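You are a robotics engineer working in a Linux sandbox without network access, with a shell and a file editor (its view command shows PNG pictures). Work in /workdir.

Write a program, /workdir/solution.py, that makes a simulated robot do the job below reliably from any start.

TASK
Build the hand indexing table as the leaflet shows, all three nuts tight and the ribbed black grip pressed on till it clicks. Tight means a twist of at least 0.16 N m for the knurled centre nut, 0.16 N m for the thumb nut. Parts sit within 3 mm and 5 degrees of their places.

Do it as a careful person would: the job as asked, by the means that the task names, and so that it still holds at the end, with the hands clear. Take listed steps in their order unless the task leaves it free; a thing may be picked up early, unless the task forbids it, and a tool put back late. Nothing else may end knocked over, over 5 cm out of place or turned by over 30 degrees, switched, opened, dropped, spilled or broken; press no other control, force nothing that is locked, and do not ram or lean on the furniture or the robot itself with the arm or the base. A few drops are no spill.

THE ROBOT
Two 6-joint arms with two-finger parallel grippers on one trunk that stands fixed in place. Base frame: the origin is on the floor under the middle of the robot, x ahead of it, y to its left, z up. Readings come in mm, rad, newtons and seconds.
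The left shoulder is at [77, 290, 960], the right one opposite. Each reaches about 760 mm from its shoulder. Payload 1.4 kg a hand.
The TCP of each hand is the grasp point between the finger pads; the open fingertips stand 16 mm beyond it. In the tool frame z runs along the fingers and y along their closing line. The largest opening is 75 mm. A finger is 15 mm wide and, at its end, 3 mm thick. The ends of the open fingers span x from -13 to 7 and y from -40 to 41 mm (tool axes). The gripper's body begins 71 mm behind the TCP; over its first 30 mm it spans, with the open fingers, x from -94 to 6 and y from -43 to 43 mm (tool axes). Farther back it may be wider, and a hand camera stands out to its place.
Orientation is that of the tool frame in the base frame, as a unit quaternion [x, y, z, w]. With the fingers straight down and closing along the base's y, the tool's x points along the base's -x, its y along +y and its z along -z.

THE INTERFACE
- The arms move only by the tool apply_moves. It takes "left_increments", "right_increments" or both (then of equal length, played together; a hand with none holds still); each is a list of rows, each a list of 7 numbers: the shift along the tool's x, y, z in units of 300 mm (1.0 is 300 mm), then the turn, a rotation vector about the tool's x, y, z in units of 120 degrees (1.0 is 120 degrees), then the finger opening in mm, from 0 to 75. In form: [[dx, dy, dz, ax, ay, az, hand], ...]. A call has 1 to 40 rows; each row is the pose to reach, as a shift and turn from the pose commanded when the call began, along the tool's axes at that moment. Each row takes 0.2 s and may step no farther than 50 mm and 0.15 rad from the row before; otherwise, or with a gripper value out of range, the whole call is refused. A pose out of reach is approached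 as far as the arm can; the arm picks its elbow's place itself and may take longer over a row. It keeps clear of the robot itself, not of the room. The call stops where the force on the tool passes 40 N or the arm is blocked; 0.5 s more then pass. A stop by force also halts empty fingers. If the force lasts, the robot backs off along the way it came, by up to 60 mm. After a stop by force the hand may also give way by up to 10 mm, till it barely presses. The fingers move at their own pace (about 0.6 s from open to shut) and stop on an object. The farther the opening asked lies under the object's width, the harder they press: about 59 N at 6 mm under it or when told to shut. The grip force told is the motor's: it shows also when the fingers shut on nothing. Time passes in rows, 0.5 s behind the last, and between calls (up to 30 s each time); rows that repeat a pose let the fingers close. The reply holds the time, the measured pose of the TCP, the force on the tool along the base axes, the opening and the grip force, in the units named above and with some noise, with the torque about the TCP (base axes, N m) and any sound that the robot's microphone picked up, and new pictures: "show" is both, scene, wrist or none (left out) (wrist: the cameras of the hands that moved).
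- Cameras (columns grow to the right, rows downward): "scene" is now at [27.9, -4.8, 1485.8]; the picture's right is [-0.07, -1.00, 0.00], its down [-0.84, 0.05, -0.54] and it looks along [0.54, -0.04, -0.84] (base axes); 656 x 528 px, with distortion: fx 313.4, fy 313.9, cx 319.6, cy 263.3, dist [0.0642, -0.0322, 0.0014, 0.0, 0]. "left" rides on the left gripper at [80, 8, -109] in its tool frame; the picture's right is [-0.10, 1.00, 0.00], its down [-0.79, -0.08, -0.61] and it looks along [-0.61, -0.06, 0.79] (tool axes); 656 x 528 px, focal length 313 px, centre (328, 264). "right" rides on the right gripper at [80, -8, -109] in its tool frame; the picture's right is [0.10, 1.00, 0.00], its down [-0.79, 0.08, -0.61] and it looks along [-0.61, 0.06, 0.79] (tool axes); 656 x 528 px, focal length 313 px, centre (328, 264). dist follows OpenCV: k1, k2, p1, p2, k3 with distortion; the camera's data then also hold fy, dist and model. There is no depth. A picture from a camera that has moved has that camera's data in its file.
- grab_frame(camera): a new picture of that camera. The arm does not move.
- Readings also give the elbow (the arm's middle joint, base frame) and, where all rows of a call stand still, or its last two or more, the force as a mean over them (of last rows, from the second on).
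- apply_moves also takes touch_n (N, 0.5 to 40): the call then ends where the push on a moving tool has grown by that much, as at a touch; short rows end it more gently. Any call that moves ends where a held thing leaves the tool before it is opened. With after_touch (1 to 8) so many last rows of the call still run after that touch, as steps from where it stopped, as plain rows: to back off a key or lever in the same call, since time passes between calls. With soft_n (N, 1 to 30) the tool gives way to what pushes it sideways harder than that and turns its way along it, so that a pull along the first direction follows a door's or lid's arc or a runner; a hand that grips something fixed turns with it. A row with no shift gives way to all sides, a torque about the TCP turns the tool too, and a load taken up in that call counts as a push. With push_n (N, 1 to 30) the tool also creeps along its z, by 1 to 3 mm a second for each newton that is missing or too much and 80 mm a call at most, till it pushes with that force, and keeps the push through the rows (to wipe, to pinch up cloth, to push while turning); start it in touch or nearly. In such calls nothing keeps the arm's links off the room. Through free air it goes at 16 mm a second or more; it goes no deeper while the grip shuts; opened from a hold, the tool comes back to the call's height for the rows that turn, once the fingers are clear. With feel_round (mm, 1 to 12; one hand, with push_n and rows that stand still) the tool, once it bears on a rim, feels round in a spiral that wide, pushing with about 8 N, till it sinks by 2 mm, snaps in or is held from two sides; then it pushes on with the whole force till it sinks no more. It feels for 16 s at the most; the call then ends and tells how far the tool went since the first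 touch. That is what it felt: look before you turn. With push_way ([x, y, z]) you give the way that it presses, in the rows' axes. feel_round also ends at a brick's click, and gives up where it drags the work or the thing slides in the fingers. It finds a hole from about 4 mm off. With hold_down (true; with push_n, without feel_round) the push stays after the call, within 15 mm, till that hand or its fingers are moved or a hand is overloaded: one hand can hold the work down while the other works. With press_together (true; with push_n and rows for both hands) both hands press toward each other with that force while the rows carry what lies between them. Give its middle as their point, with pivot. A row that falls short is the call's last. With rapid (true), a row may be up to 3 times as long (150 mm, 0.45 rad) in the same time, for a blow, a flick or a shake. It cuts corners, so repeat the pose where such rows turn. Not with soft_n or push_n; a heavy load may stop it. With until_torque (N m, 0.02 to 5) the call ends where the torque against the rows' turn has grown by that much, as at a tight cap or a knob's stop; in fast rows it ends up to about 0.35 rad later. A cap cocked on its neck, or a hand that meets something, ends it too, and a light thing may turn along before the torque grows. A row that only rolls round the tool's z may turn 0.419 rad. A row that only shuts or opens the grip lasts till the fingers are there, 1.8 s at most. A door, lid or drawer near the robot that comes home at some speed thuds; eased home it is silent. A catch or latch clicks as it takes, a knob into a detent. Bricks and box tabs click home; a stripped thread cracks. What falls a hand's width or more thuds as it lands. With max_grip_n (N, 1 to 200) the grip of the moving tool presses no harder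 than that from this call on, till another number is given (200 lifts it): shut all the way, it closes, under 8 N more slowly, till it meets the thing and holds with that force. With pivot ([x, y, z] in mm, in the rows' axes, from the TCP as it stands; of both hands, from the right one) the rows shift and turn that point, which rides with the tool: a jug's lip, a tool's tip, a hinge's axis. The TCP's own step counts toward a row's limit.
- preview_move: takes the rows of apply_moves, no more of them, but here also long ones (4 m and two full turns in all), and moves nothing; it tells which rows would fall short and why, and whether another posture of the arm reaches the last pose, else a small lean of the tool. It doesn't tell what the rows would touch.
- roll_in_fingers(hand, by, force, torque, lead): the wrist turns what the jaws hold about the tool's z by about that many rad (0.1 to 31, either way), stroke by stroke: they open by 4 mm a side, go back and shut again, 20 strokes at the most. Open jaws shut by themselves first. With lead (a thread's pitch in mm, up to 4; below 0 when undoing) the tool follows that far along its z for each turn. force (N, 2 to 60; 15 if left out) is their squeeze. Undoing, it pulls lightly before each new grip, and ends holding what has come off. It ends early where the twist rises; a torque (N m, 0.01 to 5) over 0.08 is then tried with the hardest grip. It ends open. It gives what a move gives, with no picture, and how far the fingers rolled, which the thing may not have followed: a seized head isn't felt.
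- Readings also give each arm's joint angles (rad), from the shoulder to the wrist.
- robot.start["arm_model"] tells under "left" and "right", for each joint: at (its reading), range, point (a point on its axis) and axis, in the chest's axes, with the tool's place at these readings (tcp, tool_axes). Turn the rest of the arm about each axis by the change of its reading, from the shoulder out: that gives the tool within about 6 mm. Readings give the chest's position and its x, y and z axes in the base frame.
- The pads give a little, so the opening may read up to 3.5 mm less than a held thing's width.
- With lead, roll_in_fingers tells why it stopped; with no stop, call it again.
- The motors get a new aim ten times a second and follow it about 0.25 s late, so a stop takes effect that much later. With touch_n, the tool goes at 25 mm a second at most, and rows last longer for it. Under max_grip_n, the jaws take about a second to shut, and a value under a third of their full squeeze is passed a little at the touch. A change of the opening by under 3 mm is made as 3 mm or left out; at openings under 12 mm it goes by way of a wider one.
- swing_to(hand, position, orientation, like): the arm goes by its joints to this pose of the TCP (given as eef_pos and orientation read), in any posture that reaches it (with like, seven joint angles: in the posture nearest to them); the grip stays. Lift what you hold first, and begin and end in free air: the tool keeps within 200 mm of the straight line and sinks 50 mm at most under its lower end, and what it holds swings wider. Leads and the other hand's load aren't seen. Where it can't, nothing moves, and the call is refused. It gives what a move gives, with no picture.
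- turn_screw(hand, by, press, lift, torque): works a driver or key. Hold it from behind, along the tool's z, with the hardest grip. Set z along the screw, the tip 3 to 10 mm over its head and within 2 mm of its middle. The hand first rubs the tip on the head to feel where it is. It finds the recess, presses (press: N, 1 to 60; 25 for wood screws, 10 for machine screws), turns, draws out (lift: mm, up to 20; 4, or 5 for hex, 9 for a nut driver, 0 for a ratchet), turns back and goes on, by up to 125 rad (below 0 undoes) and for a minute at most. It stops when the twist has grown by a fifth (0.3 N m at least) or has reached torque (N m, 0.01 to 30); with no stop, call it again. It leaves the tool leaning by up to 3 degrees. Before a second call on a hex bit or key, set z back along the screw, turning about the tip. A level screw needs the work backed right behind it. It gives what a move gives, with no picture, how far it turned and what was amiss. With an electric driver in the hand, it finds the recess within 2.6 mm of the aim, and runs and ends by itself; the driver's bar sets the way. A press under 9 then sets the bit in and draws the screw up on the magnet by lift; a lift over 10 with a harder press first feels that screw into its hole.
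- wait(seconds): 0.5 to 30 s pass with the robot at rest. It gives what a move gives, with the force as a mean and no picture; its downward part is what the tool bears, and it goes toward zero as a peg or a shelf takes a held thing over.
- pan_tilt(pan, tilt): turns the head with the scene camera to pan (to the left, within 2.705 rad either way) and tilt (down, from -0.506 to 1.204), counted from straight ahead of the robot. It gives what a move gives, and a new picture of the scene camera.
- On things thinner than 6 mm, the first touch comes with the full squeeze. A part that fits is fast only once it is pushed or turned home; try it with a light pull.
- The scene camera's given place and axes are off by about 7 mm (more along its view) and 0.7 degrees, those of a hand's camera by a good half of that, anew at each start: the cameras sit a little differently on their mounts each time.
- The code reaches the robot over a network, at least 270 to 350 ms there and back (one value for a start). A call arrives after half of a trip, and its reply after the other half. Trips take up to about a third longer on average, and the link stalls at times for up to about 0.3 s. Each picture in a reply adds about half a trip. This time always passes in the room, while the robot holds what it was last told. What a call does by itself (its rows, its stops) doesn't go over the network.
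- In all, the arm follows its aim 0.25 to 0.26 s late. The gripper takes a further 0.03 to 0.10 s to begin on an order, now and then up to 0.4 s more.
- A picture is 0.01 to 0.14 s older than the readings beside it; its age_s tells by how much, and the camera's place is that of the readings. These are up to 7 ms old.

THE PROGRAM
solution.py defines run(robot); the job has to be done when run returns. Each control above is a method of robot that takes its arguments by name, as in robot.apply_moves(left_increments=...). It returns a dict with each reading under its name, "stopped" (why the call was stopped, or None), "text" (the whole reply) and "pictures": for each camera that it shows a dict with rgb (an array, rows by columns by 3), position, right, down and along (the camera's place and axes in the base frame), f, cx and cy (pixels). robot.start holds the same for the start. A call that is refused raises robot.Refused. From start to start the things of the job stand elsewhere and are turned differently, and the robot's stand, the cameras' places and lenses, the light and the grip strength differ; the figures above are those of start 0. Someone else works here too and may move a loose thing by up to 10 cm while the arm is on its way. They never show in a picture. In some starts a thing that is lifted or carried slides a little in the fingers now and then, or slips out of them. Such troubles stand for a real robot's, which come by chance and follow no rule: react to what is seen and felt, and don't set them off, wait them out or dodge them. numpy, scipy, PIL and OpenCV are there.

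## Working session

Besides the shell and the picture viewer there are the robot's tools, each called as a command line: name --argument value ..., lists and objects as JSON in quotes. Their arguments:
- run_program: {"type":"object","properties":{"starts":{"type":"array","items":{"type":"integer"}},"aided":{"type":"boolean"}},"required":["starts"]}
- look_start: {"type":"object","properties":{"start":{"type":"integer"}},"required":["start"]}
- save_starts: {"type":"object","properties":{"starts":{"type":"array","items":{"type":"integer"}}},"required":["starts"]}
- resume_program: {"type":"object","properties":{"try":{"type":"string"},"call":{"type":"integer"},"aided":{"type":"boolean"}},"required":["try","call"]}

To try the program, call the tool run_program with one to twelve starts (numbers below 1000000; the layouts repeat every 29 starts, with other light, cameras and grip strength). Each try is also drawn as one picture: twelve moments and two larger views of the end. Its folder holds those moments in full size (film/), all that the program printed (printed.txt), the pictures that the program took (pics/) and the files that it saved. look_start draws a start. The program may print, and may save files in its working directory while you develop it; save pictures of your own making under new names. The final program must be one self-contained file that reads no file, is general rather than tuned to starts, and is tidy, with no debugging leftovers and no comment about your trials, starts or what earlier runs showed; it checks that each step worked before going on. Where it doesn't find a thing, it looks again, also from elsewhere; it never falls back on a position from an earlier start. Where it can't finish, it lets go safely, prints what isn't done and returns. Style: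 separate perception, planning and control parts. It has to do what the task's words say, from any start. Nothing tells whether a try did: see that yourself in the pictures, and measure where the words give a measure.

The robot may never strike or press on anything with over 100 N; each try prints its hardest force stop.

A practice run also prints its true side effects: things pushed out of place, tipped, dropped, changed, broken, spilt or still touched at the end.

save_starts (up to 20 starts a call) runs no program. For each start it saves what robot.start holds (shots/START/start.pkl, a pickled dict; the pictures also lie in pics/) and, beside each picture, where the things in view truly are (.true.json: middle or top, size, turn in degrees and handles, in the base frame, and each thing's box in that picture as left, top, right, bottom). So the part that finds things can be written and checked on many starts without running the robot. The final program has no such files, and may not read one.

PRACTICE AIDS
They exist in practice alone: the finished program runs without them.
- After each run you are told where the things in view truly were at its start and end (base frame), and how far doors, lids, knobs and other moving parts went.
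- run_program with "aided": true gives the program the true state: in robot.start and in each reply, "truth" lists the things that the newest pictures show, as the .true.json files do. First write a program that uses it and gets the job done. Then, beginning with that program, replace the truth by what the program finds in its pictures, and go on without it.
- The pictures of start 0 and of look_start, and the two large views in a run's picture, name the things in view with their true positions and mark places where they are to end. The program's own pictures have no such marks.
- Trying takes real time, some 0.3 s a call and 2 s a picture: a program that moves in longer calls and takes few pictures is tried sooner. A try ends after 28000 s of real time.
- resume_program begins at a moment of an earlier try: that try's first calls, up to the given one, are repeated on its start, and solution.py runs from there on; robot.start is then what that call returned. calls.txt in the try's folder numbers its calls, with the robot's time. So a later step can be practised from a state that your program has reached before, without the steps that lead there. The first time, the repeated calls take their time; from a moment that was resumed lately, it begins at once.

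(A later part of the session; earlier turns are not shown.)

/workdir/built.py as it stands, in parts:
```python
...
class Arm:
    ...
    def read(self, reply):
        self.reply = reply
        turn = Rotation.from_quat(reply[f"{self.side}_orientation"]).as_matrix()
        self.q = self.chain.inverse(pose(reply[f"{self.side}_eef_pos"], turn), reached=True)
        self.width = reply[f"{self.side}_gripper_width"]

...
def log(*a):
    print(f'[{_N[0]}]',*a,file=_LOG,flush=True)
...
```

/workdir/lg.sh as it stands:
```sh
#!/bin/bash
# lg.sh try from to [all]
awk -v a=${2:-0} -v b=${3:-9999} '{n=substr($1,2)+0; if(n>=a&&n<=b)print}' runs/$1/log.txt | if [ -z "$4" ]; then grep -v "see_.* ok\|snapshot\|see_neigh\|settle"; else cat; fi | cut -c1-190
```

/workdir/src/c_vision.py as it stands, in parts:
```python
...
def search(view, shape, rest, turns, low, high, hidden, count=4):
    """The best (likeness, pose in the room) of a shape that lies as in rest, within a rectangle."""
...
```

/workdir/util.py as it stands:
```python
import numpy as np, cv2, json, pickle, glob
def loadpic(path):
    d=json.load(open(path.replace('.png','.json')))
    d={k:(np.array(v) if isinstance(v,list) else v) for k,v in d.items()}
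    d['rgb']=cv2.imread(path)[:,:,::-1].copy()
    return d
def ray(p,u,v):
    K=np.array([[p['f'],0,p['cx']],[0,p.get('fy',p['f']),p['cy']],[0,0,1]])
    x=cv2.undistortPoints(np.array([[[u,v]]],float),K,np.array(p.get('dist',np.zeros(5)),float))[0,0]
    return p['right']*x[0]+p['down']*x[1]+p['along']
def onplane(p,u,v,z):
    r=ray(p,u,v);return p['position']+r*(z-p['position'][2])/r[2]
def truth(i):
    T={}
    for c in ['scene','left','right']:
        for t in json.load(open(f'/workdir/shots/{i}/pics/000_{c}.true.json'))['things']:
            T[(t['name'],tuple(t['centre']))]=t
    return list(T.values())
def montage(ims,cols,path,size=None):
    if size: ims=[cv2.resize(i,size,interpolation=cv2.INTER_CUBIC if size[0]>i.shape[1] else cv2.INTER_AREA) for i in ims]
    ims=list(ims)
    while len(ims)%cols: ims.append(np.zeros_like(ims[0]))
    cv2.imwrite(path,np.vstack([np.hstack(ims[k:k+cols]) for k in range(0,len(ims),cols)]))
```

```bash
cd /workdir && ./lg.sh 035_start109 474 560 | cut -c1-200; echo; ./lg.sh 035_start103 470 530 | cut -c1-200;  echo; ./lg.sh 035_start104 450 530 | grep "turn\|twist\|stroke" | cut -c1-200
```

```text
[474]   travel left 1 off 3.2
[475] == centre nut left final lean 20 t 1200.1
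[481]    gripped 30.8 40.3 room 6.0
[484]   travel left 2 off 3.4
[491]    feed 0 depth 1.5 aside [-0.2  0.2  0. ] f 0.50 off 1.6
[491]    first stroke 19 4
[494]    pull -0.22381907235455856
[499]    seat centre nut 5.469862485158515
[499]    stroke left 21 1.0
[500]   travel left 1 off 1.8
[506]    turn 0.08 lag [-0.1  1.1 -2.6  2.1 -0.4 -0.8] w 30.5 29.0
[509]    turn 0.04 lag [-0.   1.1 -2.6  2.2  0.1 -0.6] w 30.4 27.9
[512]    turn 0.04 lag [-0.   0.5 -1.   0.9 -0.1 -0.3] w 30.5 28.3
[515]    turn 0.04 lag [-0.1  0.7 -1.7  1.6  0.2 -0.3] w 30.4 28.8
[518]    turn 0.04 lag [ 0.   0.8 -1.8  1.6  0.1 -0.6] w 30.4 28.4
[521]    turn -0.02 lag [ 0.   0.7 -1.7  1.4  0.2 -0.4] w 30.4 27.0
[524]    turn 0.03 lag [-0.1  0.6 -1.4  1.2  0.2 -0.4] w 30.4 28.3
[527]    turn 0.08 lag [-0.1 -0.3  0.1  0.2 -0.3 -0.6] w 30.4 28.6
[530]    turn 0.09 lag [-0.1  0.3 -0.9  0.9 -0.4 -0.4] w 30.4 28.2
[533]    turn 0.07 lag [-0.1 -0.3  0.2  0.1 -0.3 -0.2] w 30.4 28.7
[536]    turn 0.04 lag [ 0.   1.9 -3.9  3.1  0.1 -0.8] w 30.4 28.5
[539]    turn 0.05 lag [-0.1  1.2 -2.8  2.3  0.2 -0.7] w 30.2 27.5
[542]    turn 0.56 lag [-0.2  1.1 -2.6  2.7  0.5 -2.4] w 30.2 27.5
[546]    twists [0.44]
[550] see_base left base NO sup [0.53] n 64 d [ 0.48  0.26  0.12  0.04 -0.02  0.01] cam moved [0. 0. 0.] 0.2s
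[550]    seat centre nut 0.7390104268667648
[551]   travel left 1 off 2.0

[475]    turn 0.04 lag [-0.2  0.7 -1.8  1.3 -0.2 -0.7] w 30.6 29.5
[478]    turn 0.05 lag [-0.2  1.6 -3.6  2.8 -0.1 -0.9] w 30.6 26.7
[481]    turn 0.06 lag [-0.2  1.  -2.4  1.8 -0.4 -0.6] w 30.6 28.1
[484]    turn 0.12 lag [-0.2  0.2 -1.   0.9 -0.3 -0.9] w 30.4 28.9
[495]    twists [0.01, 0.06, 0.06, 0.06, 0.07, 0.12, 0.08, 0.13]
[498]    turn 0.07 lag [-0.1  0.8 -1.9  1.5 -0.1 -0.5] w 30.4 26.4
[501]    turn 0.0 lag [-0.1  0.5 -1.5  1.1 -0.1 -0.5] w 30.4 29.9
[504]    turn 0.02 lag [-0.2  0.6 -1.6  1.2 -0.3 -0.5] w 30.4 28.6
[507]    turn 0.11 lag [-0.3  0.1 -0.8  0.7 -0.4 -1. ] w 30.4 28.3
[510]    turn 0.02 lag [-0.2  0.4 -1.3  1.  -0.4 -0.5] w 30.4 28.1
[513]    turn 0.5 lag [-0.3  0.3 -1.2  1.4  0.4 -2.7] w 30.6 29.8
[518]    twists [0.22, 0.28]
[522]    seat centre nut -0.6283140111110768
[523]   travel left 1 off 1.9

[453]    stroke left 27 0.16000000000000003
[460]    turn 0.06 lag [ 0.1 -0.4 -0.   0.1  0.5 -0.6] w 31.0 27.8
[463]    turn 0.05 lag [ 0.1 -0.  -0.5  0.3  0.8 -0.5] w 30.4 27.2
[466]    turn 0.05 lag [ 0.2 -0.  -0.6  0.5  0.6 -0.5] w 30.9 28.1
[469]    turn 0.05 lag [-0.   0.2 -1.   0.8  0.5 -0.7] w 30.4 27.2
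[472]    turn 0.04 lag [ 0.1 -0.  -0.3  0.2  0.6 -0.6] w 30.9 27.9
[475]    turn 0.05 lag [ 0.1  0.  -0.5  0.2  0.6 -0.5] w 30.2 27.9
[478]    turn 0.05 lag [ 0.1  0.4 -1.   0.7  0.6 -0.3] w 30.9 27.7
[481]    turn 0.04 lag [ 0.1  0.4 -1.2  0.8  0.3 -0.8] w 30.2 27.4
[484]    turn 0.03 lag [-0.1  0.1 -0.8  0.8  0.4 -0.8] w 30.9 28.0
[487]    turn 0.37 lag [-0.1 -0.3 -0.1  0.3  0.8 -2.3] w 30.2 26.8
[491]    twists [0.34]
```

```bash
cd /workdir && export OMP_NUM_THREADS=1 OPENBLAS_NUM_THREADS=1; cat pv.py mo.py lg.sh; python3 pv.py 035_start109 470 560
```

```text
# pv.py run lo hi [cols]: the raw pictures of these calls
from dv import *
run=sys.argv[1];pf=picfiles(run)
ns=[int(x) for x in sys.argv[2].split(',')] if ',' in sys.argv[2] else [n for n in pf if int(sys.argv[2])<=n<=int(sys.argv[3])]
ims=[]
for n in ns:
    n=min(pf,key=lambda k:abs(k-n));im=cv2.imread(pf[n][1]);cv2.putText(im,f'{n} {pf[n][0]}',(5,25),0,.9,(0,0,255),2);ims.append(im)
k=len(ims);cols=1 if k==1 else 2 if k<=4 else 3 if k<=9 else 4;w=min(656,1300//cols)
montage(ims,cols,'m.png',(w,w*528//656));print(ns)
import sys,glob,cv2,numpy as np
from util import montage
d=sys.argv[1] if '/' in sys.argv[1] else sorted(glob.glob(f'runs/{int(sys.argv[1]):03d}_*'))[0]
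lo,hi=(int(sys.argv[2]),int(sys.argv[3])) if len(sys.argv)>3 else (0,9999)
pat=sys.argv[4] if len(sys.argv)>4 else ''
fs=[f for f in sorted(glob.glob(d+'/o[0-9]*.jpg')) if lo<=int(f.split('/')[-1][1:5])<=hi and any(p in f.split('/')[-1] for p in pat.split(','))]
n=len(fs);cols=min(n,3 if n<=6 else 4 if n<=12 else 5);sz=420 if n<=6 else 350 if n<=12 else 290
montage([cv2.imread(f) for f in fs[:25]],cols,'m.png',(sz,sz));print(n)
#!/bin/bash
# lg.sh try from to [all]
awk -v a=${2:-0} -v b=${3:-9999} '{n=substr($1,2)+0; if(n>=a&&n<=b)print}' runs/$1/log.txt | if [ -z "$4" ]; then grep -v "see_.* ok\|snapshot\|see_neigh\|settle"; else cat; fi | cut -c1-190
[473, 475, 477, 483, 485, 487, 489, 491, 499, 501, 503, 550]
```

View /workdir/m.png

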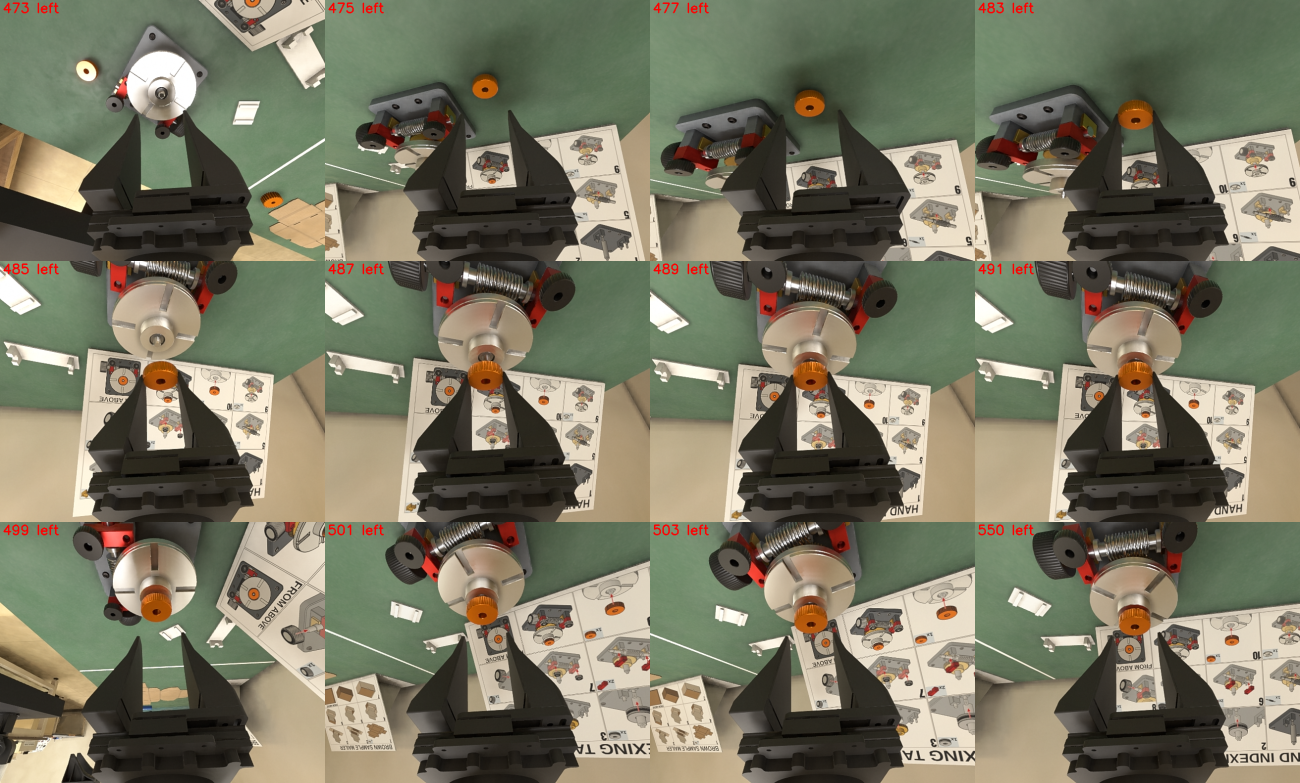

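```bash
cd /workdir && export OMP_NUM_THREADS=1 OPENBLAS_NUM_THREADS=1; grep -n "TROUBLE" runs/035_start100/log.txt | head -3; ./lg.sh 035_start100 395 460 all | grep -v "see_base.* ok\|settle" | cut -c1-170 | head -50; python3 pv.py 035_start100 400 460
```

```text
481:[439] TROUBLE the right arm stopped: stopped in row 6 (right hand): the held thing left the tool; the commanded pose is now the measured one
506:[458] TROUBLE there is no way to take it
507:[458] TROUBLE there is no way to take it
[395]    turn 0.03 lag [ 0.2 -0.4  0.4 -0.2 -0.  -0.8] w 23.6 33.5
[398]    turn 0.05 lag [ 0.  -0.2  0.2 -0.1 -0.1 -0.4] w 23.9 35.3
[401]    turn 0.0 lag [ 0.  -0.4  0.4 -0.2 -0.  -0.8] w 23.4 33.6
[404]    turn 0.04 lag [ 0.1 -0.3  0.2 -0.1  0.  -0.4] w 23.9 35.4
[407]    turn 0.04 lag [ 0.1 -0.6  0.8 -0.7 -0.  -0.6] w 23.4 33.7
[410]    turn 0.01 lag [ 0.  -0.3  0.2 -0.1 -0.1 -0.3] w 23.8 35.0
[413]    turn 0.02 lag [ 0.1 -0.5  0.5 -0.1 -0.  -0.8] w 23.4 33.9
[416]    turn -0.03 lag [-0.  -0.4  0.4 -0.3 -0.2 -0.8] w 23.8 35.1
[419]    turn 0.05 lag [ 0.  -0.6  0.6 -0.4 -0.2 -0.8] w 23.5 34.6
[422]    turn 0.37 lag [ 0.3 -0.3  0.5 -0.1  0.6 -2.1] w 23.4 32.2
[426]    twists [0.36]
[430] see_seated left thumb nut ok sup [0.57 0.57 0.59] n 138 d [ 1.3  -0.94 -1.93 -2.86 -2.64 -0.79] cam moved [0. 0. 0.] 0.1s
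[430]    seat thumb nut -0.015620502080716414
[430] snapshot thumb nut
[431]   travel left 1 off 2.1
[432]   travel right 1 off 0.5
[433] see_part right hand grip+ ok sup [0.65 0.65] n 577 d [-1.57 -2.24 -0.97 -0.72  0.09  0.7 ] cam moved [-0.06 -0.09  0.12] 0.4s
[433] == hand grip right final lean 0 t 1145.2
[435] see_part right hand grip+ ok sup [0.63 0.63] n 580 d [ 1.68 -1.   -0.81 -0.54  0.12 -0.23] cam moved [-0.32 -0.1   0.2 ] 0.4s
[438]    gripped 38.6 41.0 room 6.0
[439] apply_moves {'stopped': 'stopped in row 6 (right hand): the held thing left the tool; the commanded pose is now the measured one'}
[439] TROUBLE the right arm stopped: stopped in row 6 (right hand): the held thing left the tool; the commanded pose is now the measured one
[441]   travel right 1 off 1.8
[442] see_part right hand grip NO sup [0.2  0.13] n 308 d [ 1.82  0.61  0.17 -0.15  0.    7.15] cam moved [0. 0. 0.] 0.4s
[443]   travel right 1 off 1.1
[447]   travel left 1 off 6.1
[448] see_part left hand grip NO sup [0.03] n 262 d [ 2.11 -9.54  0.03  0.01 -0.    5.2 ] cam moved [0. 0. 0.] 0.2s
[449]   travel left 2 off 5.1
[450] see_part left hand grip NO sup [0.16] n 151 d [-10.64  -0.76  -0.25  -0.02  -0.    -0.49] cam moved [0. 0. 0.] 0.2s
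[451]   travel left 1 off 3.2
[452] see_part left hand grip NO sup [0.01 0.2  0.15 0.17] n 210 d [  0.44  -0.2    0.45  -0.44   0.   -10.25] cam moved [0. 0. 0.] 0.8s
[453]   travel left 1 off 5.9
[454] see_part left hand grip NO sup [0.01] n 192 d [-0.32 -0.37 -0.02 -0.    0.   -2.39] cam moved [0. 0. 0.] 0.2s
[455]   travel left 1 off 1.3
[456] see_part left hand grip NO sup [0.02] n 192 d [ 2.31  0.28 -0.05 -0.02 -0.   -3.67] cam moved [0. 0. 0.] 0.2s
[457]   travel left 1 off 3.1
[458]    rests [([0, 0, -1], 0.2, 0.5, 136)]
[458] see_part left hand grip ok sup [0.01 0.41 0.5  0.14 0.06 0.25 0.08] n 136 d [ 0.82  0.92  1.29 -0.22 -0.02 -3.3 ] cam moved [ 0.13 -0.06 -0.17] 0.8s
[458] snapshot hand grip
[458] TROUBLE there is no way to take it
[458] TROUBLE there is no way to take it
[458] TROUBLE there is no way to take it
[458] TROUBLE there is no way to take it
[458] TROUBLE there is no way to take it
[458] TROUBLE there is no way to take it
[458] TROUBLE there is no way to take it
[458] TROUBLE there is no way to take it
[458] TROUBLE there is no way to take it
[459]   travel left 1 off 5.0
[430, 433, 435, 442, 444, 445, 446, 448, 450, 452, 454, 456, 458]
```

View /workdir/m.png

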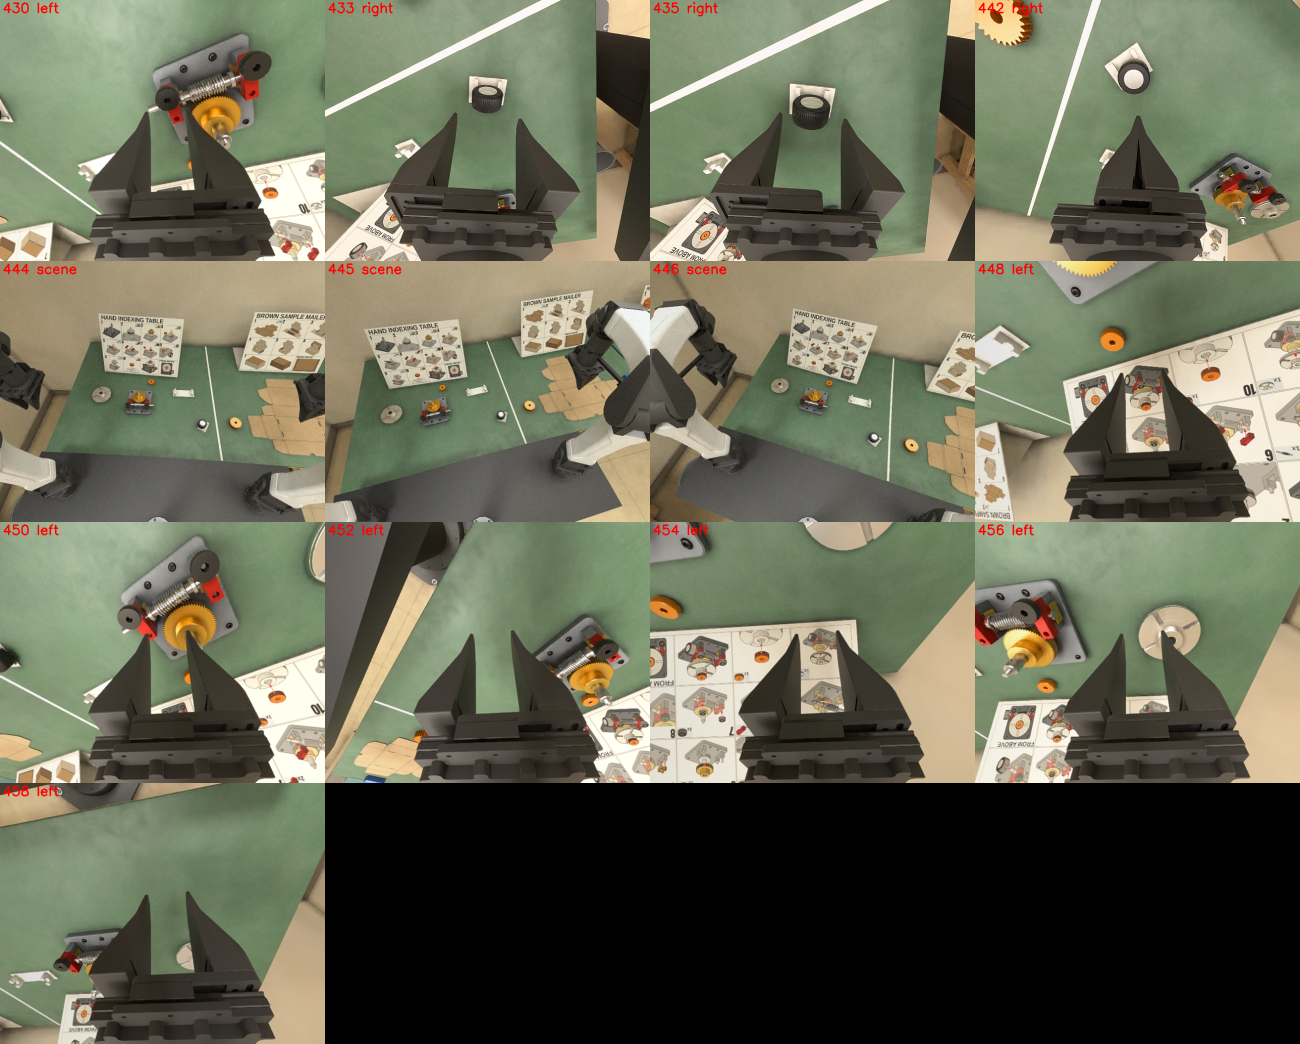

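```bash
cd /workdir && export OMP_NUM_THREADS=1 OPENBLAS_NUM_THREADS=1; ./lg.sh 035_start110 108 140 all | grep -v "see_base.* ok\|settle" | cut -c1-170 | uniq | head -40; python3 pv.py 035_start110 118 140
```

```text
[108] apply_moves {'stopped': 'stopped in row 8 (left hand): the held thing left the tool; the commanded pose is now the measured one'}
[108] TROUBLE the left arm stopped: stopped in row 8 (left hand): the held thing left the tool; the commanded pose is now the measured one
[112]   travel left 1 off 3.5
[113]    rests [([1, 0, 0], 0.29, 0.35, 269)]
[113] see_part left half shell ok sup [0.16 0.13 0.21 0.2  0.1  0.14 0.35 0.19 0.19 0.1  0.16 0.13 0.09 0.14 0.2  0.23] n 269 d [ 1.93  0.21  0.27  1.79  0.15 -0.33] cam 
[114]   travel left 1 off 2.7
[115]    rests [([1, 0, 0], 0.42, 0.55, 209), ([0, 1, 0], 0.2, 0.28, 219)]
[115] see_part left half shell ok sup [0.17 0.2  0.41 0.23 0.55 0.24 0.19 0.16 0.28 0.18 0.08 0.09 0.2  0.24] n 209 d [ 1.53  0.09 -0.65  1.48 -0.26  0.49] cam moved [ 0.
[115] snapshot half shell
[116]   travel left 1 off 1.7
[117] see_part left half shell ok sup [0.64 0.23 0.64 0.24 0.18 0.64] n 218 d [ 0.64 -0.26 -0.06  0.11  0.07  0.41] cam moved [-0.   -0.02  0.04] 0.4s
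[117]    rests [([1, 0, 0], 0.3, 0.51, 246)]
[117] see_part left half shell ok sup [0.26 0.25 0.51 0.25 0.32 0.23 0.23 0.15 0.26 0.27 0.2  0.18 0.18 0.24] n 246 d [ 1.74  1.07  1.63 -0.92  0.06  0.35] cam moved [-0.
[117] see_part left saddle clamp ok sup [0.73 0.73] n 236 d [ 0.57 -1.51 -0.09  0.47  0.26  2.49] cam moved [-0.01 -0.07  0.14] 0.2s
[117] see_part left thumb nut ok sup [0.71 0.7 ] n 140 d [  0.24   0.44   0.26   0.05  -0.29 -12.75] cam moved [0.08 0.01 0.04] 0.1s
[117] see_part left face plate ok sup [0.63 0.63 0.58 0.58 0.53 0.54 0.58 0.58 0.63 0.53 0.54 0.58 0.63 0.63 0.63 0.63 0.58 0.56] n 713 d [-0.23  0.2  -0.04  0.01 -0.23  
[117] == half shell left final lean 30 t 278.9
[119] see_part left half shell ok sup [0.67 0.22 0.67 0.23 0.11 0.11] n 214 d [-0.48 -0.04 -0.23  0.14  0.07 -0.32] cam moved [-0.01 -0.01  0.05] 0.5s
[121]    gripped 22.2 50.0 room 6.0
[123] see_load left half shell ok sup [0.63 0.63] n 174 d [ 0.83 -0.04  0.05 -0.16 -0.31  0.26] cam moved [0. 0. 0.] 0.1s
[124]   travel left 3 off 1.8
[125] see_load left half shell ok sup [0.62 0.61] n 174 d [ 0.22  0.01 -0.26  0.16 -0.13 -0.06] cam moved [0. 0. 0.] 0.1s
[127] see_load left half shell ok sup [0.62 0.62] n 162 d [ 1.16 -0.    0.18 -0.03 -0.35  0.41] cam moved [0. 0. 0.] 0.1s
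[130] see_load left half shell ok sup [0.66 0.66] n 78 d [ 0.35 -0.19  0.27 -0.2   0.16  0.29] cam moved [0. 0. 0.] 0.1s
[130]    feed 0 depth -0.3 aside [-1.4  0.1  0. ] f 0.50 off 0.5
[134] see_seated left half shell ok sup [0.6  0.59 0.59 0.25 0.64] n 118 d [-2.16  0.62 -1.14  0.9   0.96 -1.38] cam moved [0. 0. 0.] 0.3s
[134]    seat half shell 0.4269522017474061
[134] snapshot half shell
[134] TROUBLE there is no way to take it
[135]   travel left 1 off 1.6
[119, 123, 125, 127, 130, 134]
```

View /workdir/m.png

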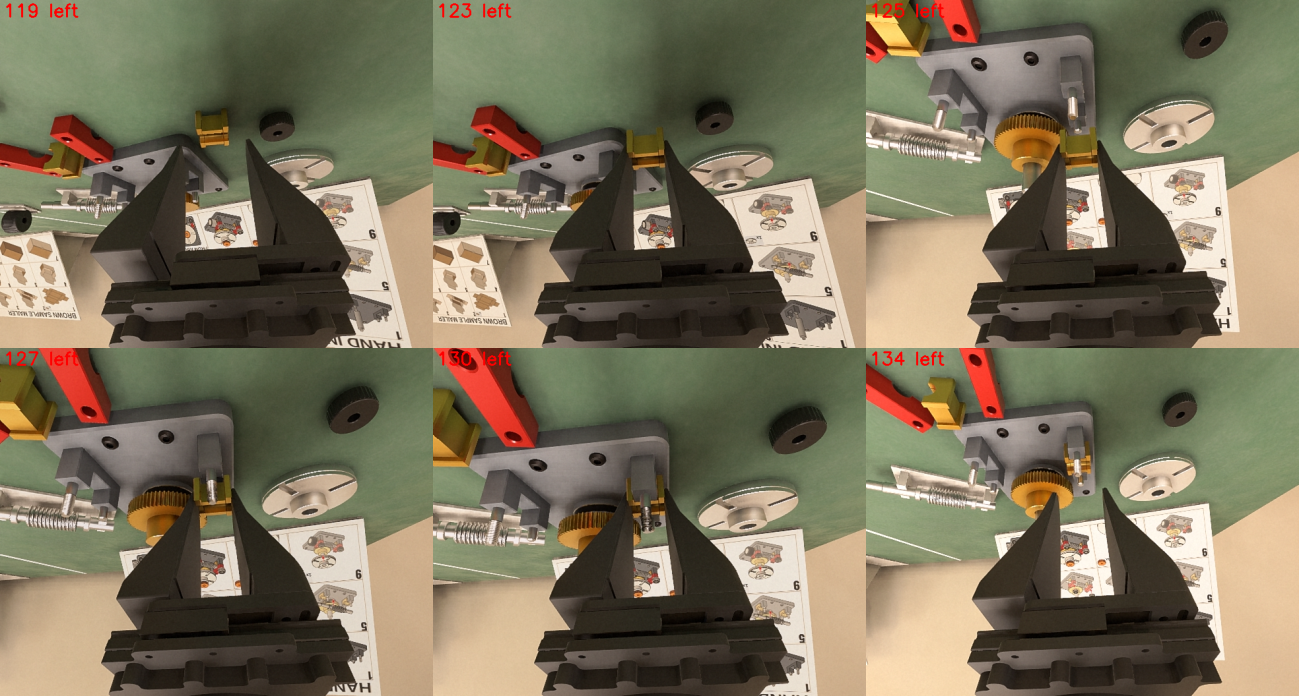

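```bash
cd /workdir && export OMP_NUM_THREADS=1 OPENBLAS_NUM_THREADS=1; grep -n TROUBLE runs/035_start111/log.txt | cut -c1-120 | head -4; ./lg.sh 035_start111 100 200 all | grep -v "see_base.* ok\|settle" | cut -c1-150 | uniq | head -70
```

```text
208:[164] TROUBLE it keeps sliding in the fingers
254:[200] TROUBLE the left arm stopped: stopped in row 6 (left hand): the held thing left the tool; the commanded pose i
322:[258] TROUBLE it isn't to be found
328:[263] TROUBLE the right arm stopped: stopped in row 21 (right hand): the arm was blocked; the commanded pose is now 
[101] see_part right half shell ok sup [0.64 0.26 0.65 0.27 0.16 0.18] n 234 d [-0.38 -0.35 -1.18 -0.06  0.09  4.83] cam moved [-0.16 -0.05  0.54] 0.5
[104]    gripped 22.4 50.2 room 6.0
[106] see_load right half shell ok sup [0.61 0.61] n 196 d [ 1.51 -0.06 -1.79 -0.73 -0.17  0.47] cam moved [0. 0. 0.] 0.1s
[107]   travel right 2 off 2.9
[108] see_load right half shell ok sup [0.59 0.58] n 196 d [ 1.    0.07 -2.1  -0.26  0.31  0.2 ] cam moved [0. 0. 0.] 0.1s
[110] see_load right half shell ok sup [0.66 0.66] n 193 d [ 2.35  0.26 -1.26 -0.39 -0.58  0.5 ] cam moved [0. 0. 0.] 0.1s
[112] see_load right half shell ok sup [0.62 0.64] n 191 d [ 0.28 -0.48  0.32 -0.98  0.19  1.29] cam moved [0. 0. 0.] 0.1s
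[114] see_load right half shell ok sup [0.6  0.59] n 187 d [ 2.18  0.19 -1.35 -0.5  -0.42  0.36] cam moved [0. 0. 0.] 0.1s
[114]    feed 0 depth 15.7 aside [-2.4 -1.7  0. ] f 0.50 off 17.6
[116] see_load right half shell ok sup [0.61 0.6 ] n 177 d [ 2.06  0.17 -1.33 -0.31 -0.15  0.47] cam moved [0. 0. 0.] 0.1s
[116]    feed 1 depth 15.0 aside [1.  0.5 0. ] f 0.50 off 14.2
[119] see_load right half shell ok sup [0.56 0.57] n 169 d [ 1.07 -0.13  0.73 -0.25 -0.37  0.13] cam moved [0. 0. 0.] 0.1s
[119]    feed 0 depth 12.4 aside [ 0.7 -0.3  0. ] f 0.47 off 11.8
[121] see_load right half shell ok sup [0.58 0.6 ] n 170 d [ 0.97 -0.1   0.68 -0.68 -0.32  0.67] cam moved [0. 0. 0.] 0.1s
[121]    feed 1 depth 12.7 aside [0.8 0.2 0. ] f 0.47 off 12.1
[124] see_load right half shell ok sup [0.61 0.62] n 95 d [-0.78 -0.39 -0.4  -0.47  0.77  0.05] cam moved [0. 0. 0.] 0.1s
[124]    feed 0 depth -0.6 aside [-1.3 -0.4  0. ] f 0.67 off 0.5
[128] see_seated right half shell ok sup [0.63 0.63 0.63 0.37 0.67] n 124 d [-2.56  0.11 -2.21  0.2   1.22 -0.77] cam moved [0. 0. 0.] 0.3s
[128]    seat half shell 0.2929813199886939
[128] snapshot half shell
[129]   travel right 1 off 2.7
[130]   travel left 1 off 3.4
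[131] see_part left half shell ok sup [0.61 0.28 0.61 0.26 0.22 0.59] n 236 d [-1.2  -0.88 -0.88 -0.08  0.05 -0.34] cam moved [-0.02  0.02  0.08] 0.5s
[131] == half shell left STAGE lean 30 t 331.8
[133] see_part left half shell ok sup [0.58 0.24 0.57 0.23 0.1  0.1 ] n 222 d [ 0.1   0.27 -0.68 -0.05  0.06  0.52] cam moved [-0.02  0.02  0.07] 0.5s
[135]    gripped 25.3 50.2 room 6.0
[137] see_load left half shell ok sup [0.62 0.62] n 197 d [-0.17 -0.14 -0.76  1.12  0.54 -0.32] cam moved [0. 0. 0.] 0.1s
[138]   travel left 2 off 2.7
[139] see_load left half shell ok sup [0.61 0.61] n 197 d [-0.1  -0.02 -0.69  1.27  0.36 -0.14] cam moved [0. 0. 0.] 0.1s
[144]    rests [([0, 0, -1], 0.46, 0.58, 234), ([1, 0, 0], 0.16, 0.25, 205), ([0, 1, 0], 0.23, 0.32, 221), ([0, 0, 1], 0.32, 0.43, 223)]
[144] see_part left half shell ok sup [0.57 0.27 0.58 0.22 0.17 0.58 0.15 0.12 0.25 0.09 0.32 0.26 0.12 0.16 0.23 0.43 0.21 0.11] n 234 d [-0.4  -1.75
[144] snapshot half shell
[145]   travel left 1 off 1.0
[146]   travel right 1 off 1.6
[147]    rests [([0, 0, -1], 0.51, 0.62, 232), ([1, 0, 0], 0.23, 0.31, 227), ([0, 0, 1], 0.35, 0.44, 230)]
[147] see_part right half shell ok sup [0.62 0.23 0.62 0.24 0.29 0.18 0.31 0.25 0.21 0.28 0.2  0.3  0.14 0.12 0.44 0.27 0.37 0.23] n 232 d [-1.86 -0.2
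[147] see_part right worm shaft+ ok sup [0.58 0.23] n 577 d [-1.28  1.48  0.05  0.07 -0.12  0.64] cam moved [ 0.02 -0.01  0.06] 0.3s
[147] see_part right saddle clamp ok sup [0.71 0.71] n 237 d [-1.93  0.07 -0.48 -0.27 -0.28 -5.18] cam moved [-0.08 -0.    0.28] 0.2s
[147] see_part right hand grip+ ok sup [0.63 0.63] n 678 d [ 0.29 -2.15  0.57 -0.35  0.04  0.17] cam moved [ 0.06  0.06 -0.38] 0.3s
[147] == half shell right final lean 40 t 371.5
[149]    rests [([0, 0, -1], 0.44, 0.59, 228), ([0, 0, 1], 0.31, 0.42, 228)]
[149] see_part right half shell ok sup [0.58 0.22 0.59 0.22 0.19 0.56 0.22 0.22 0.23 0.27 0.18 0.22 0.17 0.16 0.42 0.28 0.37 0.21] n 228 d [ 1.54  1.0
[151]    gripped 22.1 49.6 room 6.0
[153] see_load right half shell ok sup [0.63 0.64] n 194 d [-0.6  -0.18 -1.29  0.02 -0.19  0.53] cam moved [0. 0. 0.] 0.1s
[154]   travel right 2 off 2.8
[155] see_load right half shell ok sup [0.68 0.67] n 193 d [-0.22  0.07 -1.34  0.32  0.07 -0.05] cam moved [0. 0. 0.] 0.1s
[156]   travel right 1 off 4.1
[157] see_load right half shell ok sup [0.65 0.64] n 192 d [-0.03  0.05 -1.39  0.3  -0.02 -0.09] cam moved [0. 0. 0.] 0.1s
[158]   travel right 1 off 3.4
[159] see_load right half shell ok sup [0.67 0.66] n 192 d [-0.17  0.08 -1.36  0.23  0.02 -0.03] cam moved [0. 0. 0.] 0.1s
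[160]   travel right 1 off 4.1
[161] see_load right half shell ok sup [0.66 0.66] n 193 d [-0.15  0.09 -1.36  0.34 -0.01 -0.03] cam moved [0. 0. 0.] 0.1s
[162]   travel right 1 off 0.9
[163] see_load right half shell ok sup [0.66 0.65] n 192 d [ 0.12 -0.05 -1.45  0.31 -0.08 -0.32] cam moved [0. 0. 0.] 0.1s
[164]   travel right 1 off 1.5
[164] TROUBLE it keeps sliding in the fingers
[166] see_load right half shell ok sup [0.65 0.65] n 192 d [ 0.71  0.07 -0.2   0.14 -0.1  -0.05] cam moved [0. 0. 0.] 0.1s
[167]   travel right 2 off 1.9
[168] see_load right half shell ok sup [0.65 0.65] n 193 d [-0.43  0.01 -1.28  0.38 -0.19  0.1 ] cam moved [0. 0. 0.] 0.1s
[173]    rests [([0, 0, -1], 0.49, 0.61, 232), ([1, 0, 0], 0.21, 0.28, 244), ([0, 0, 1], 0.35, 0.44, 230)]
[173] see_part right half shell ok sup [0.61 0.23 0.61 0.25 0.22 0.61 0.28 0.24 0.3  0.24 0.21 0.26 0.12 0.19 0.44 0.3  0.38 0.27] n 232 d [ 17.07  -1
[174]   travel right 1 off 1.3
[175]    rests [([0, 0, -1], 0.45, 0.58, 228), ([1, 0, 0], 0.2, 0.3, 238), ([0, 1, 0], 0.17, 0.26, 222), ([0, 0, 1], 0.33, 0.44, 228)]
[175] see_part right half shell ok sup [0.57 0.23 0.58 0.2  0.22 0.57 0.3  0.2  0.24 0.29 0.26 0.31 0.18 0.14 0.34 0.28 0.28 0.44] n 228 d [ 1.2   0.8
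[175] see_part right worm shaft+ ok sup [0.54 0.23] n 670 d [-0.31  0.07  0.11  0.12 -0.11  0.52] cam moved [0.02 0.02 0.04] 0.3s
[175] see_part right saddle clamp ok sup [0.69 0.69] n 244 d [ 0.18  0.02 -0.33 -0.25 -0.31  0.84] cam moved [-0.03  0.01  0.18] 0.2s
[175] see_part right hand grip+ ok sup [0.62 0.62] n 681 d [ 0.4   4.41  0.48 -0.29  0.06 -0.19] cam moved [-0.   -0.01 -0.33] 0.3s
[175] == half shell right final lean 45 t 425.8
[177]    rests [([0, 0, -1], 0.41, 0.58, 224), ([1, 0, 0], 0.18, 0.29, 232), ([0, 0, 1], 0.21, 0.34, 228)]
[177] see_part right half shell ok sup [0.57 0.26 0.57 0.31 0.58 0.31 0.29 0.25 0.2  0.21 0.25 0.28 0.2  0.31 0.35 0.27 0.26 0.34] n 224 d [-10.45  -0
```

```bash
cd /workdir && export OMP_NUM_THREADS=1 OPENBLAS_NUM_THREADS=1; ./lg.sh 035_start111 190 212 all | grep -v "see_base.* ok\|settle" | cut -c1-150 | uniq | head -30; python3 pv.py 035_start111 155,157,193,195,199,203,204,205,209
```

```text
[192] see_seated right half shell ok sup [0.55 0.55 0.54 0.3  0.59] n 112 d [ 2.21  0.46 -0.69  0.23 -0.54  0.53] cam moved [0. 0. 0.] 0.3s
[192]    seat half shell 0.2055229106434993
[192] snapshot half shell
[193]   travel right 1 off 2.9
[194]   travel left 1 off 2.5
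[195] see_part left worm shaft+ ok sup [0.57 0.17] n 530 d [-0.08 -1.16 -1.66 -0.04 -0.15 -1.47] cam moved [ 0.08 -0.05  0.83] 0.4s
[195] see_part left saddle clamp ok sup [0.73 0.74] n 234 d [ 0.49 -0.31 -0.32 -0.44  0.13  1.91] cam moved [ 0.1  -0.02  0.21] 0.2s
[195] == worm shaft left final lean 52 t 478.6
[197] see_part left worm shaft+ ok sup [0.54 0.13] n 512 d [ 1.48  1.44 -0.58 -0.2  -0.24  0.21] cam moved [ 0.03 -0.11  0.37] 0.4s
[199]    gripped 9.3 49.7 room 6.0
[200] apply_moves {'stopped': 'stopped in row 6 (left hand): the held thing left the tool; the commanded pose is now the measured one'}
[200] TROUBLE the left arm stopped: stopped in row 6 (left hand): the held thing left the tool; the commanded pose is now the measured one
[202]   travel left 1 off 8.4
[203]   travel right 1 off 5.1
[204] see_part right worm shaft NO sup [0.23 0.23] n 285 d [ 2.52  5.44 -1.93  0.05  0.    0.89] cam moved [0. 0. 0.] 0.6s
[205]   travel right 1 off 2.5
[207]   travel right 1 off 5.0
[208] see_part right worm shaft NO sup [0.17] n 223 d [ 0.25 -1.12  0.54 -0.12 -0.    1.1 ] cam moved [0. 0. 0.] 0.2s
[209]   travel right 1 off 4.2
[210] see_part right worm shaft NO sup [0.14 0.13] n 333 d [ 9.48  3.01  0.52  0.1  -0.06 -0.81] cam moved [0. 0. 0.] 0.8s
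[211]   travel right 1 off 1.9
[155, 157, 193, 195, 199, 203, 204, 205, 209]
```

View /workdir/m.png

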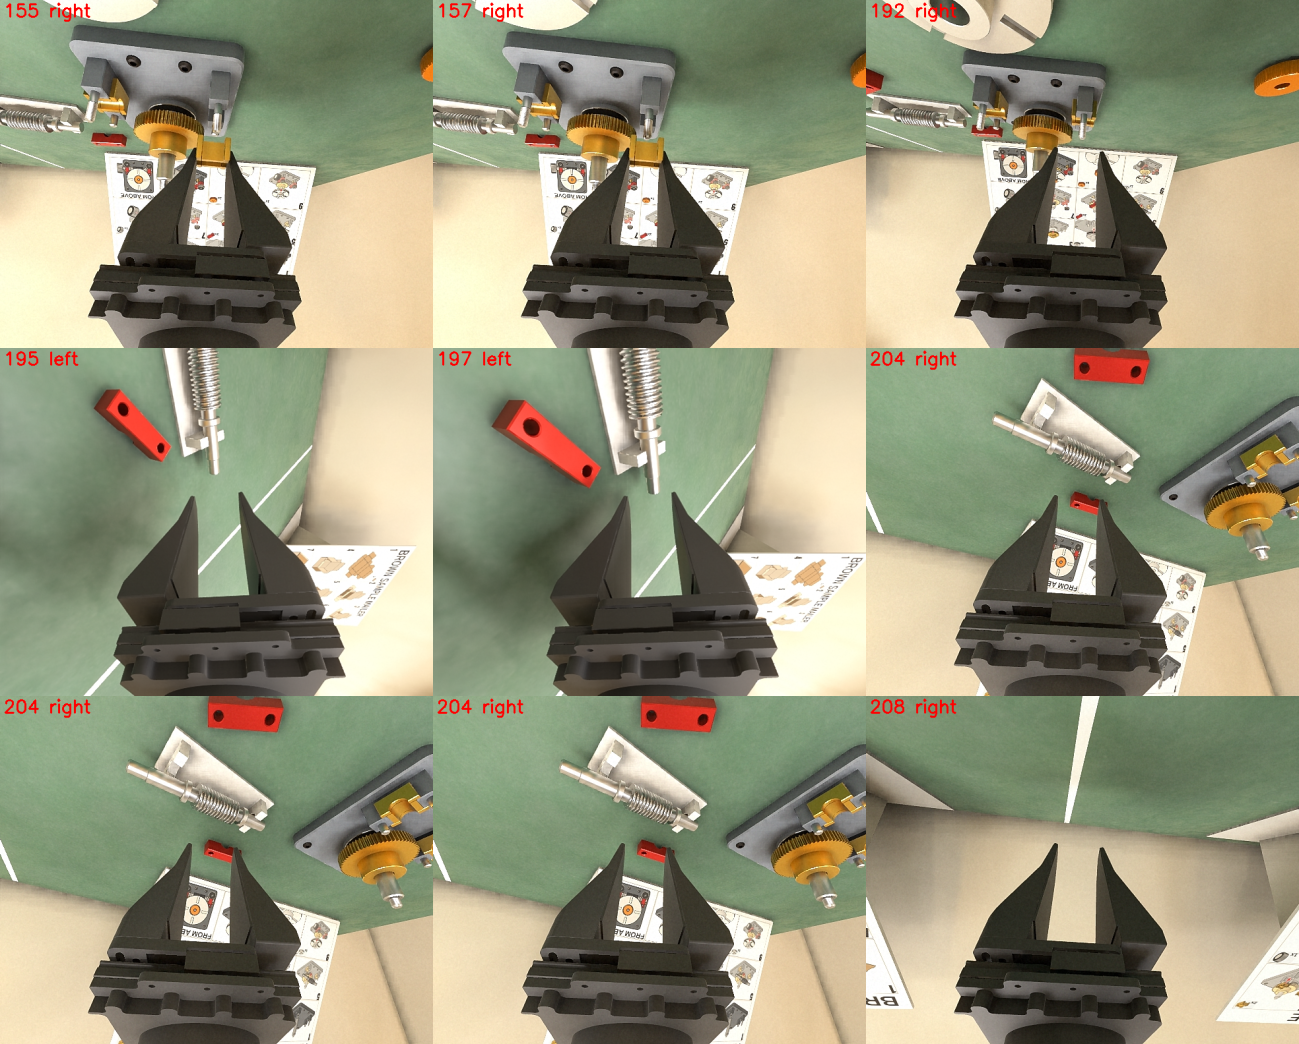

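```bash
cd /workdir && export OMP_NUM_THREADS=1 OPENBLAS_NUM_THREADS=1; cat > t19.py <<'E'
import glob,re,os,pickle,numpy as np
tot=0
for d in sorted(glob.glob('runs/0[23]*')):
    f=d+'/log.txt'
    if not os.path.exists(f) or int(d[5:8])<24: continue
    L=open(f).read().split('\n');tot+=1
    pr=open(d+'/printed.txt').read() if os.path.exists(d+'/printed.txt') else ''
    k=0;out=[]
    for i,l in enumerate(L):
        if ' gripped ' in l: k+=1;g=int(l[1:l.index(']')])
        if '==' in l: what=l
        if 'TROUBLE' in l and 'left the tool' in l:
            n=int(l[1:l.index(']')]);out.append((what.split('== ')[1][:28],'grasp#',k,'calls after',n-g,re.search(r'row \d+',l).group(0)))
    if out: print(d[5:],'BUILT' if 'is built' in pr else 'FAILED',out)
print(tot)
E
python3 t19.py
```

```text
Traceback (most recent call last):
  File "/workdir/t19.py", line 13, in <module>
    n=int(l[1:l.index(']')]);out.append((what.split('== ')[1][:28],'grasp#',k,'calls after',n-g,re.search(r'row \d+',l).group(0)))
                                                                                              ^
NameError: name 'g' is not defined
```

```bash
cd /workdir && sed -i 's/    k=0;out=\[\]/    k=0;out=[];g=0;what="== ?"/' t19.py && python3 t19.py
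```

```text
025_start14 FAILED [('thumb nut right final lean 1', 'grasp#', 0, 'calls after', 265, 'row 25')]
025_start2 BUILT [('centre nut left final lean 5', 'grasp#', 0, 'calls after', 478, 'row 26'), ('centre nut left final lean 5', 'grasp#', 0, 'calls after', 487, 'row 13')]
027_start18 FAILED [('worm wheel left final lean 1', 'grasp#', 0, 'calls after', 56, 'row 5')]
028_start27 FAILED [('worm wheel left final lean 5', 'grasp#', 0, 'calls after', 54, 'row 5')]
030_start62 FAILED [('thumb nut left final lean 30', 'grasp#', 9, 'calls after', 3, 'row 7')]
032_start78 FAILED [('thrust bearing left final le', 'grasp#', 1, 'calls after', 2, 'row 22')]
033_start31 BUILT [('half shell left STAGE lean 3', 'grasp#', 4, 'calls after', 1, 'row 6')]
033_start35 FAILED [('half shell left final lean 1', 'grasp#', 6, 'calls after', 3, 'row 4')]
034_start35 FAILED [('thumb nut left final lean 5 ', 'grasp#', 5, 'calls after', 1, 'row 5')]
035_start100 FAILED [('hand grip right final lean 0', 'grasp#', 11, 'calls after', 1, 'row 6')]
035_start103 BUILT [('hand grip right final lean 8', 'grasp#', 10, 'calls after', 3, 'row 9')]
035_start106 BUILT [('hand grip right final lean 8', 'grasp#', 10, 'calls after', 7, 'row 5')]
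035_start110 FAILED [('half shell left final lean 1', 'grasp#', 3, 'calls after', 3, 'row 8')]
035_start111 FAILED [('worm shaft left final lean 5', 'grasp#', 7, 'calls after', 1, 'row 6')]
57
```

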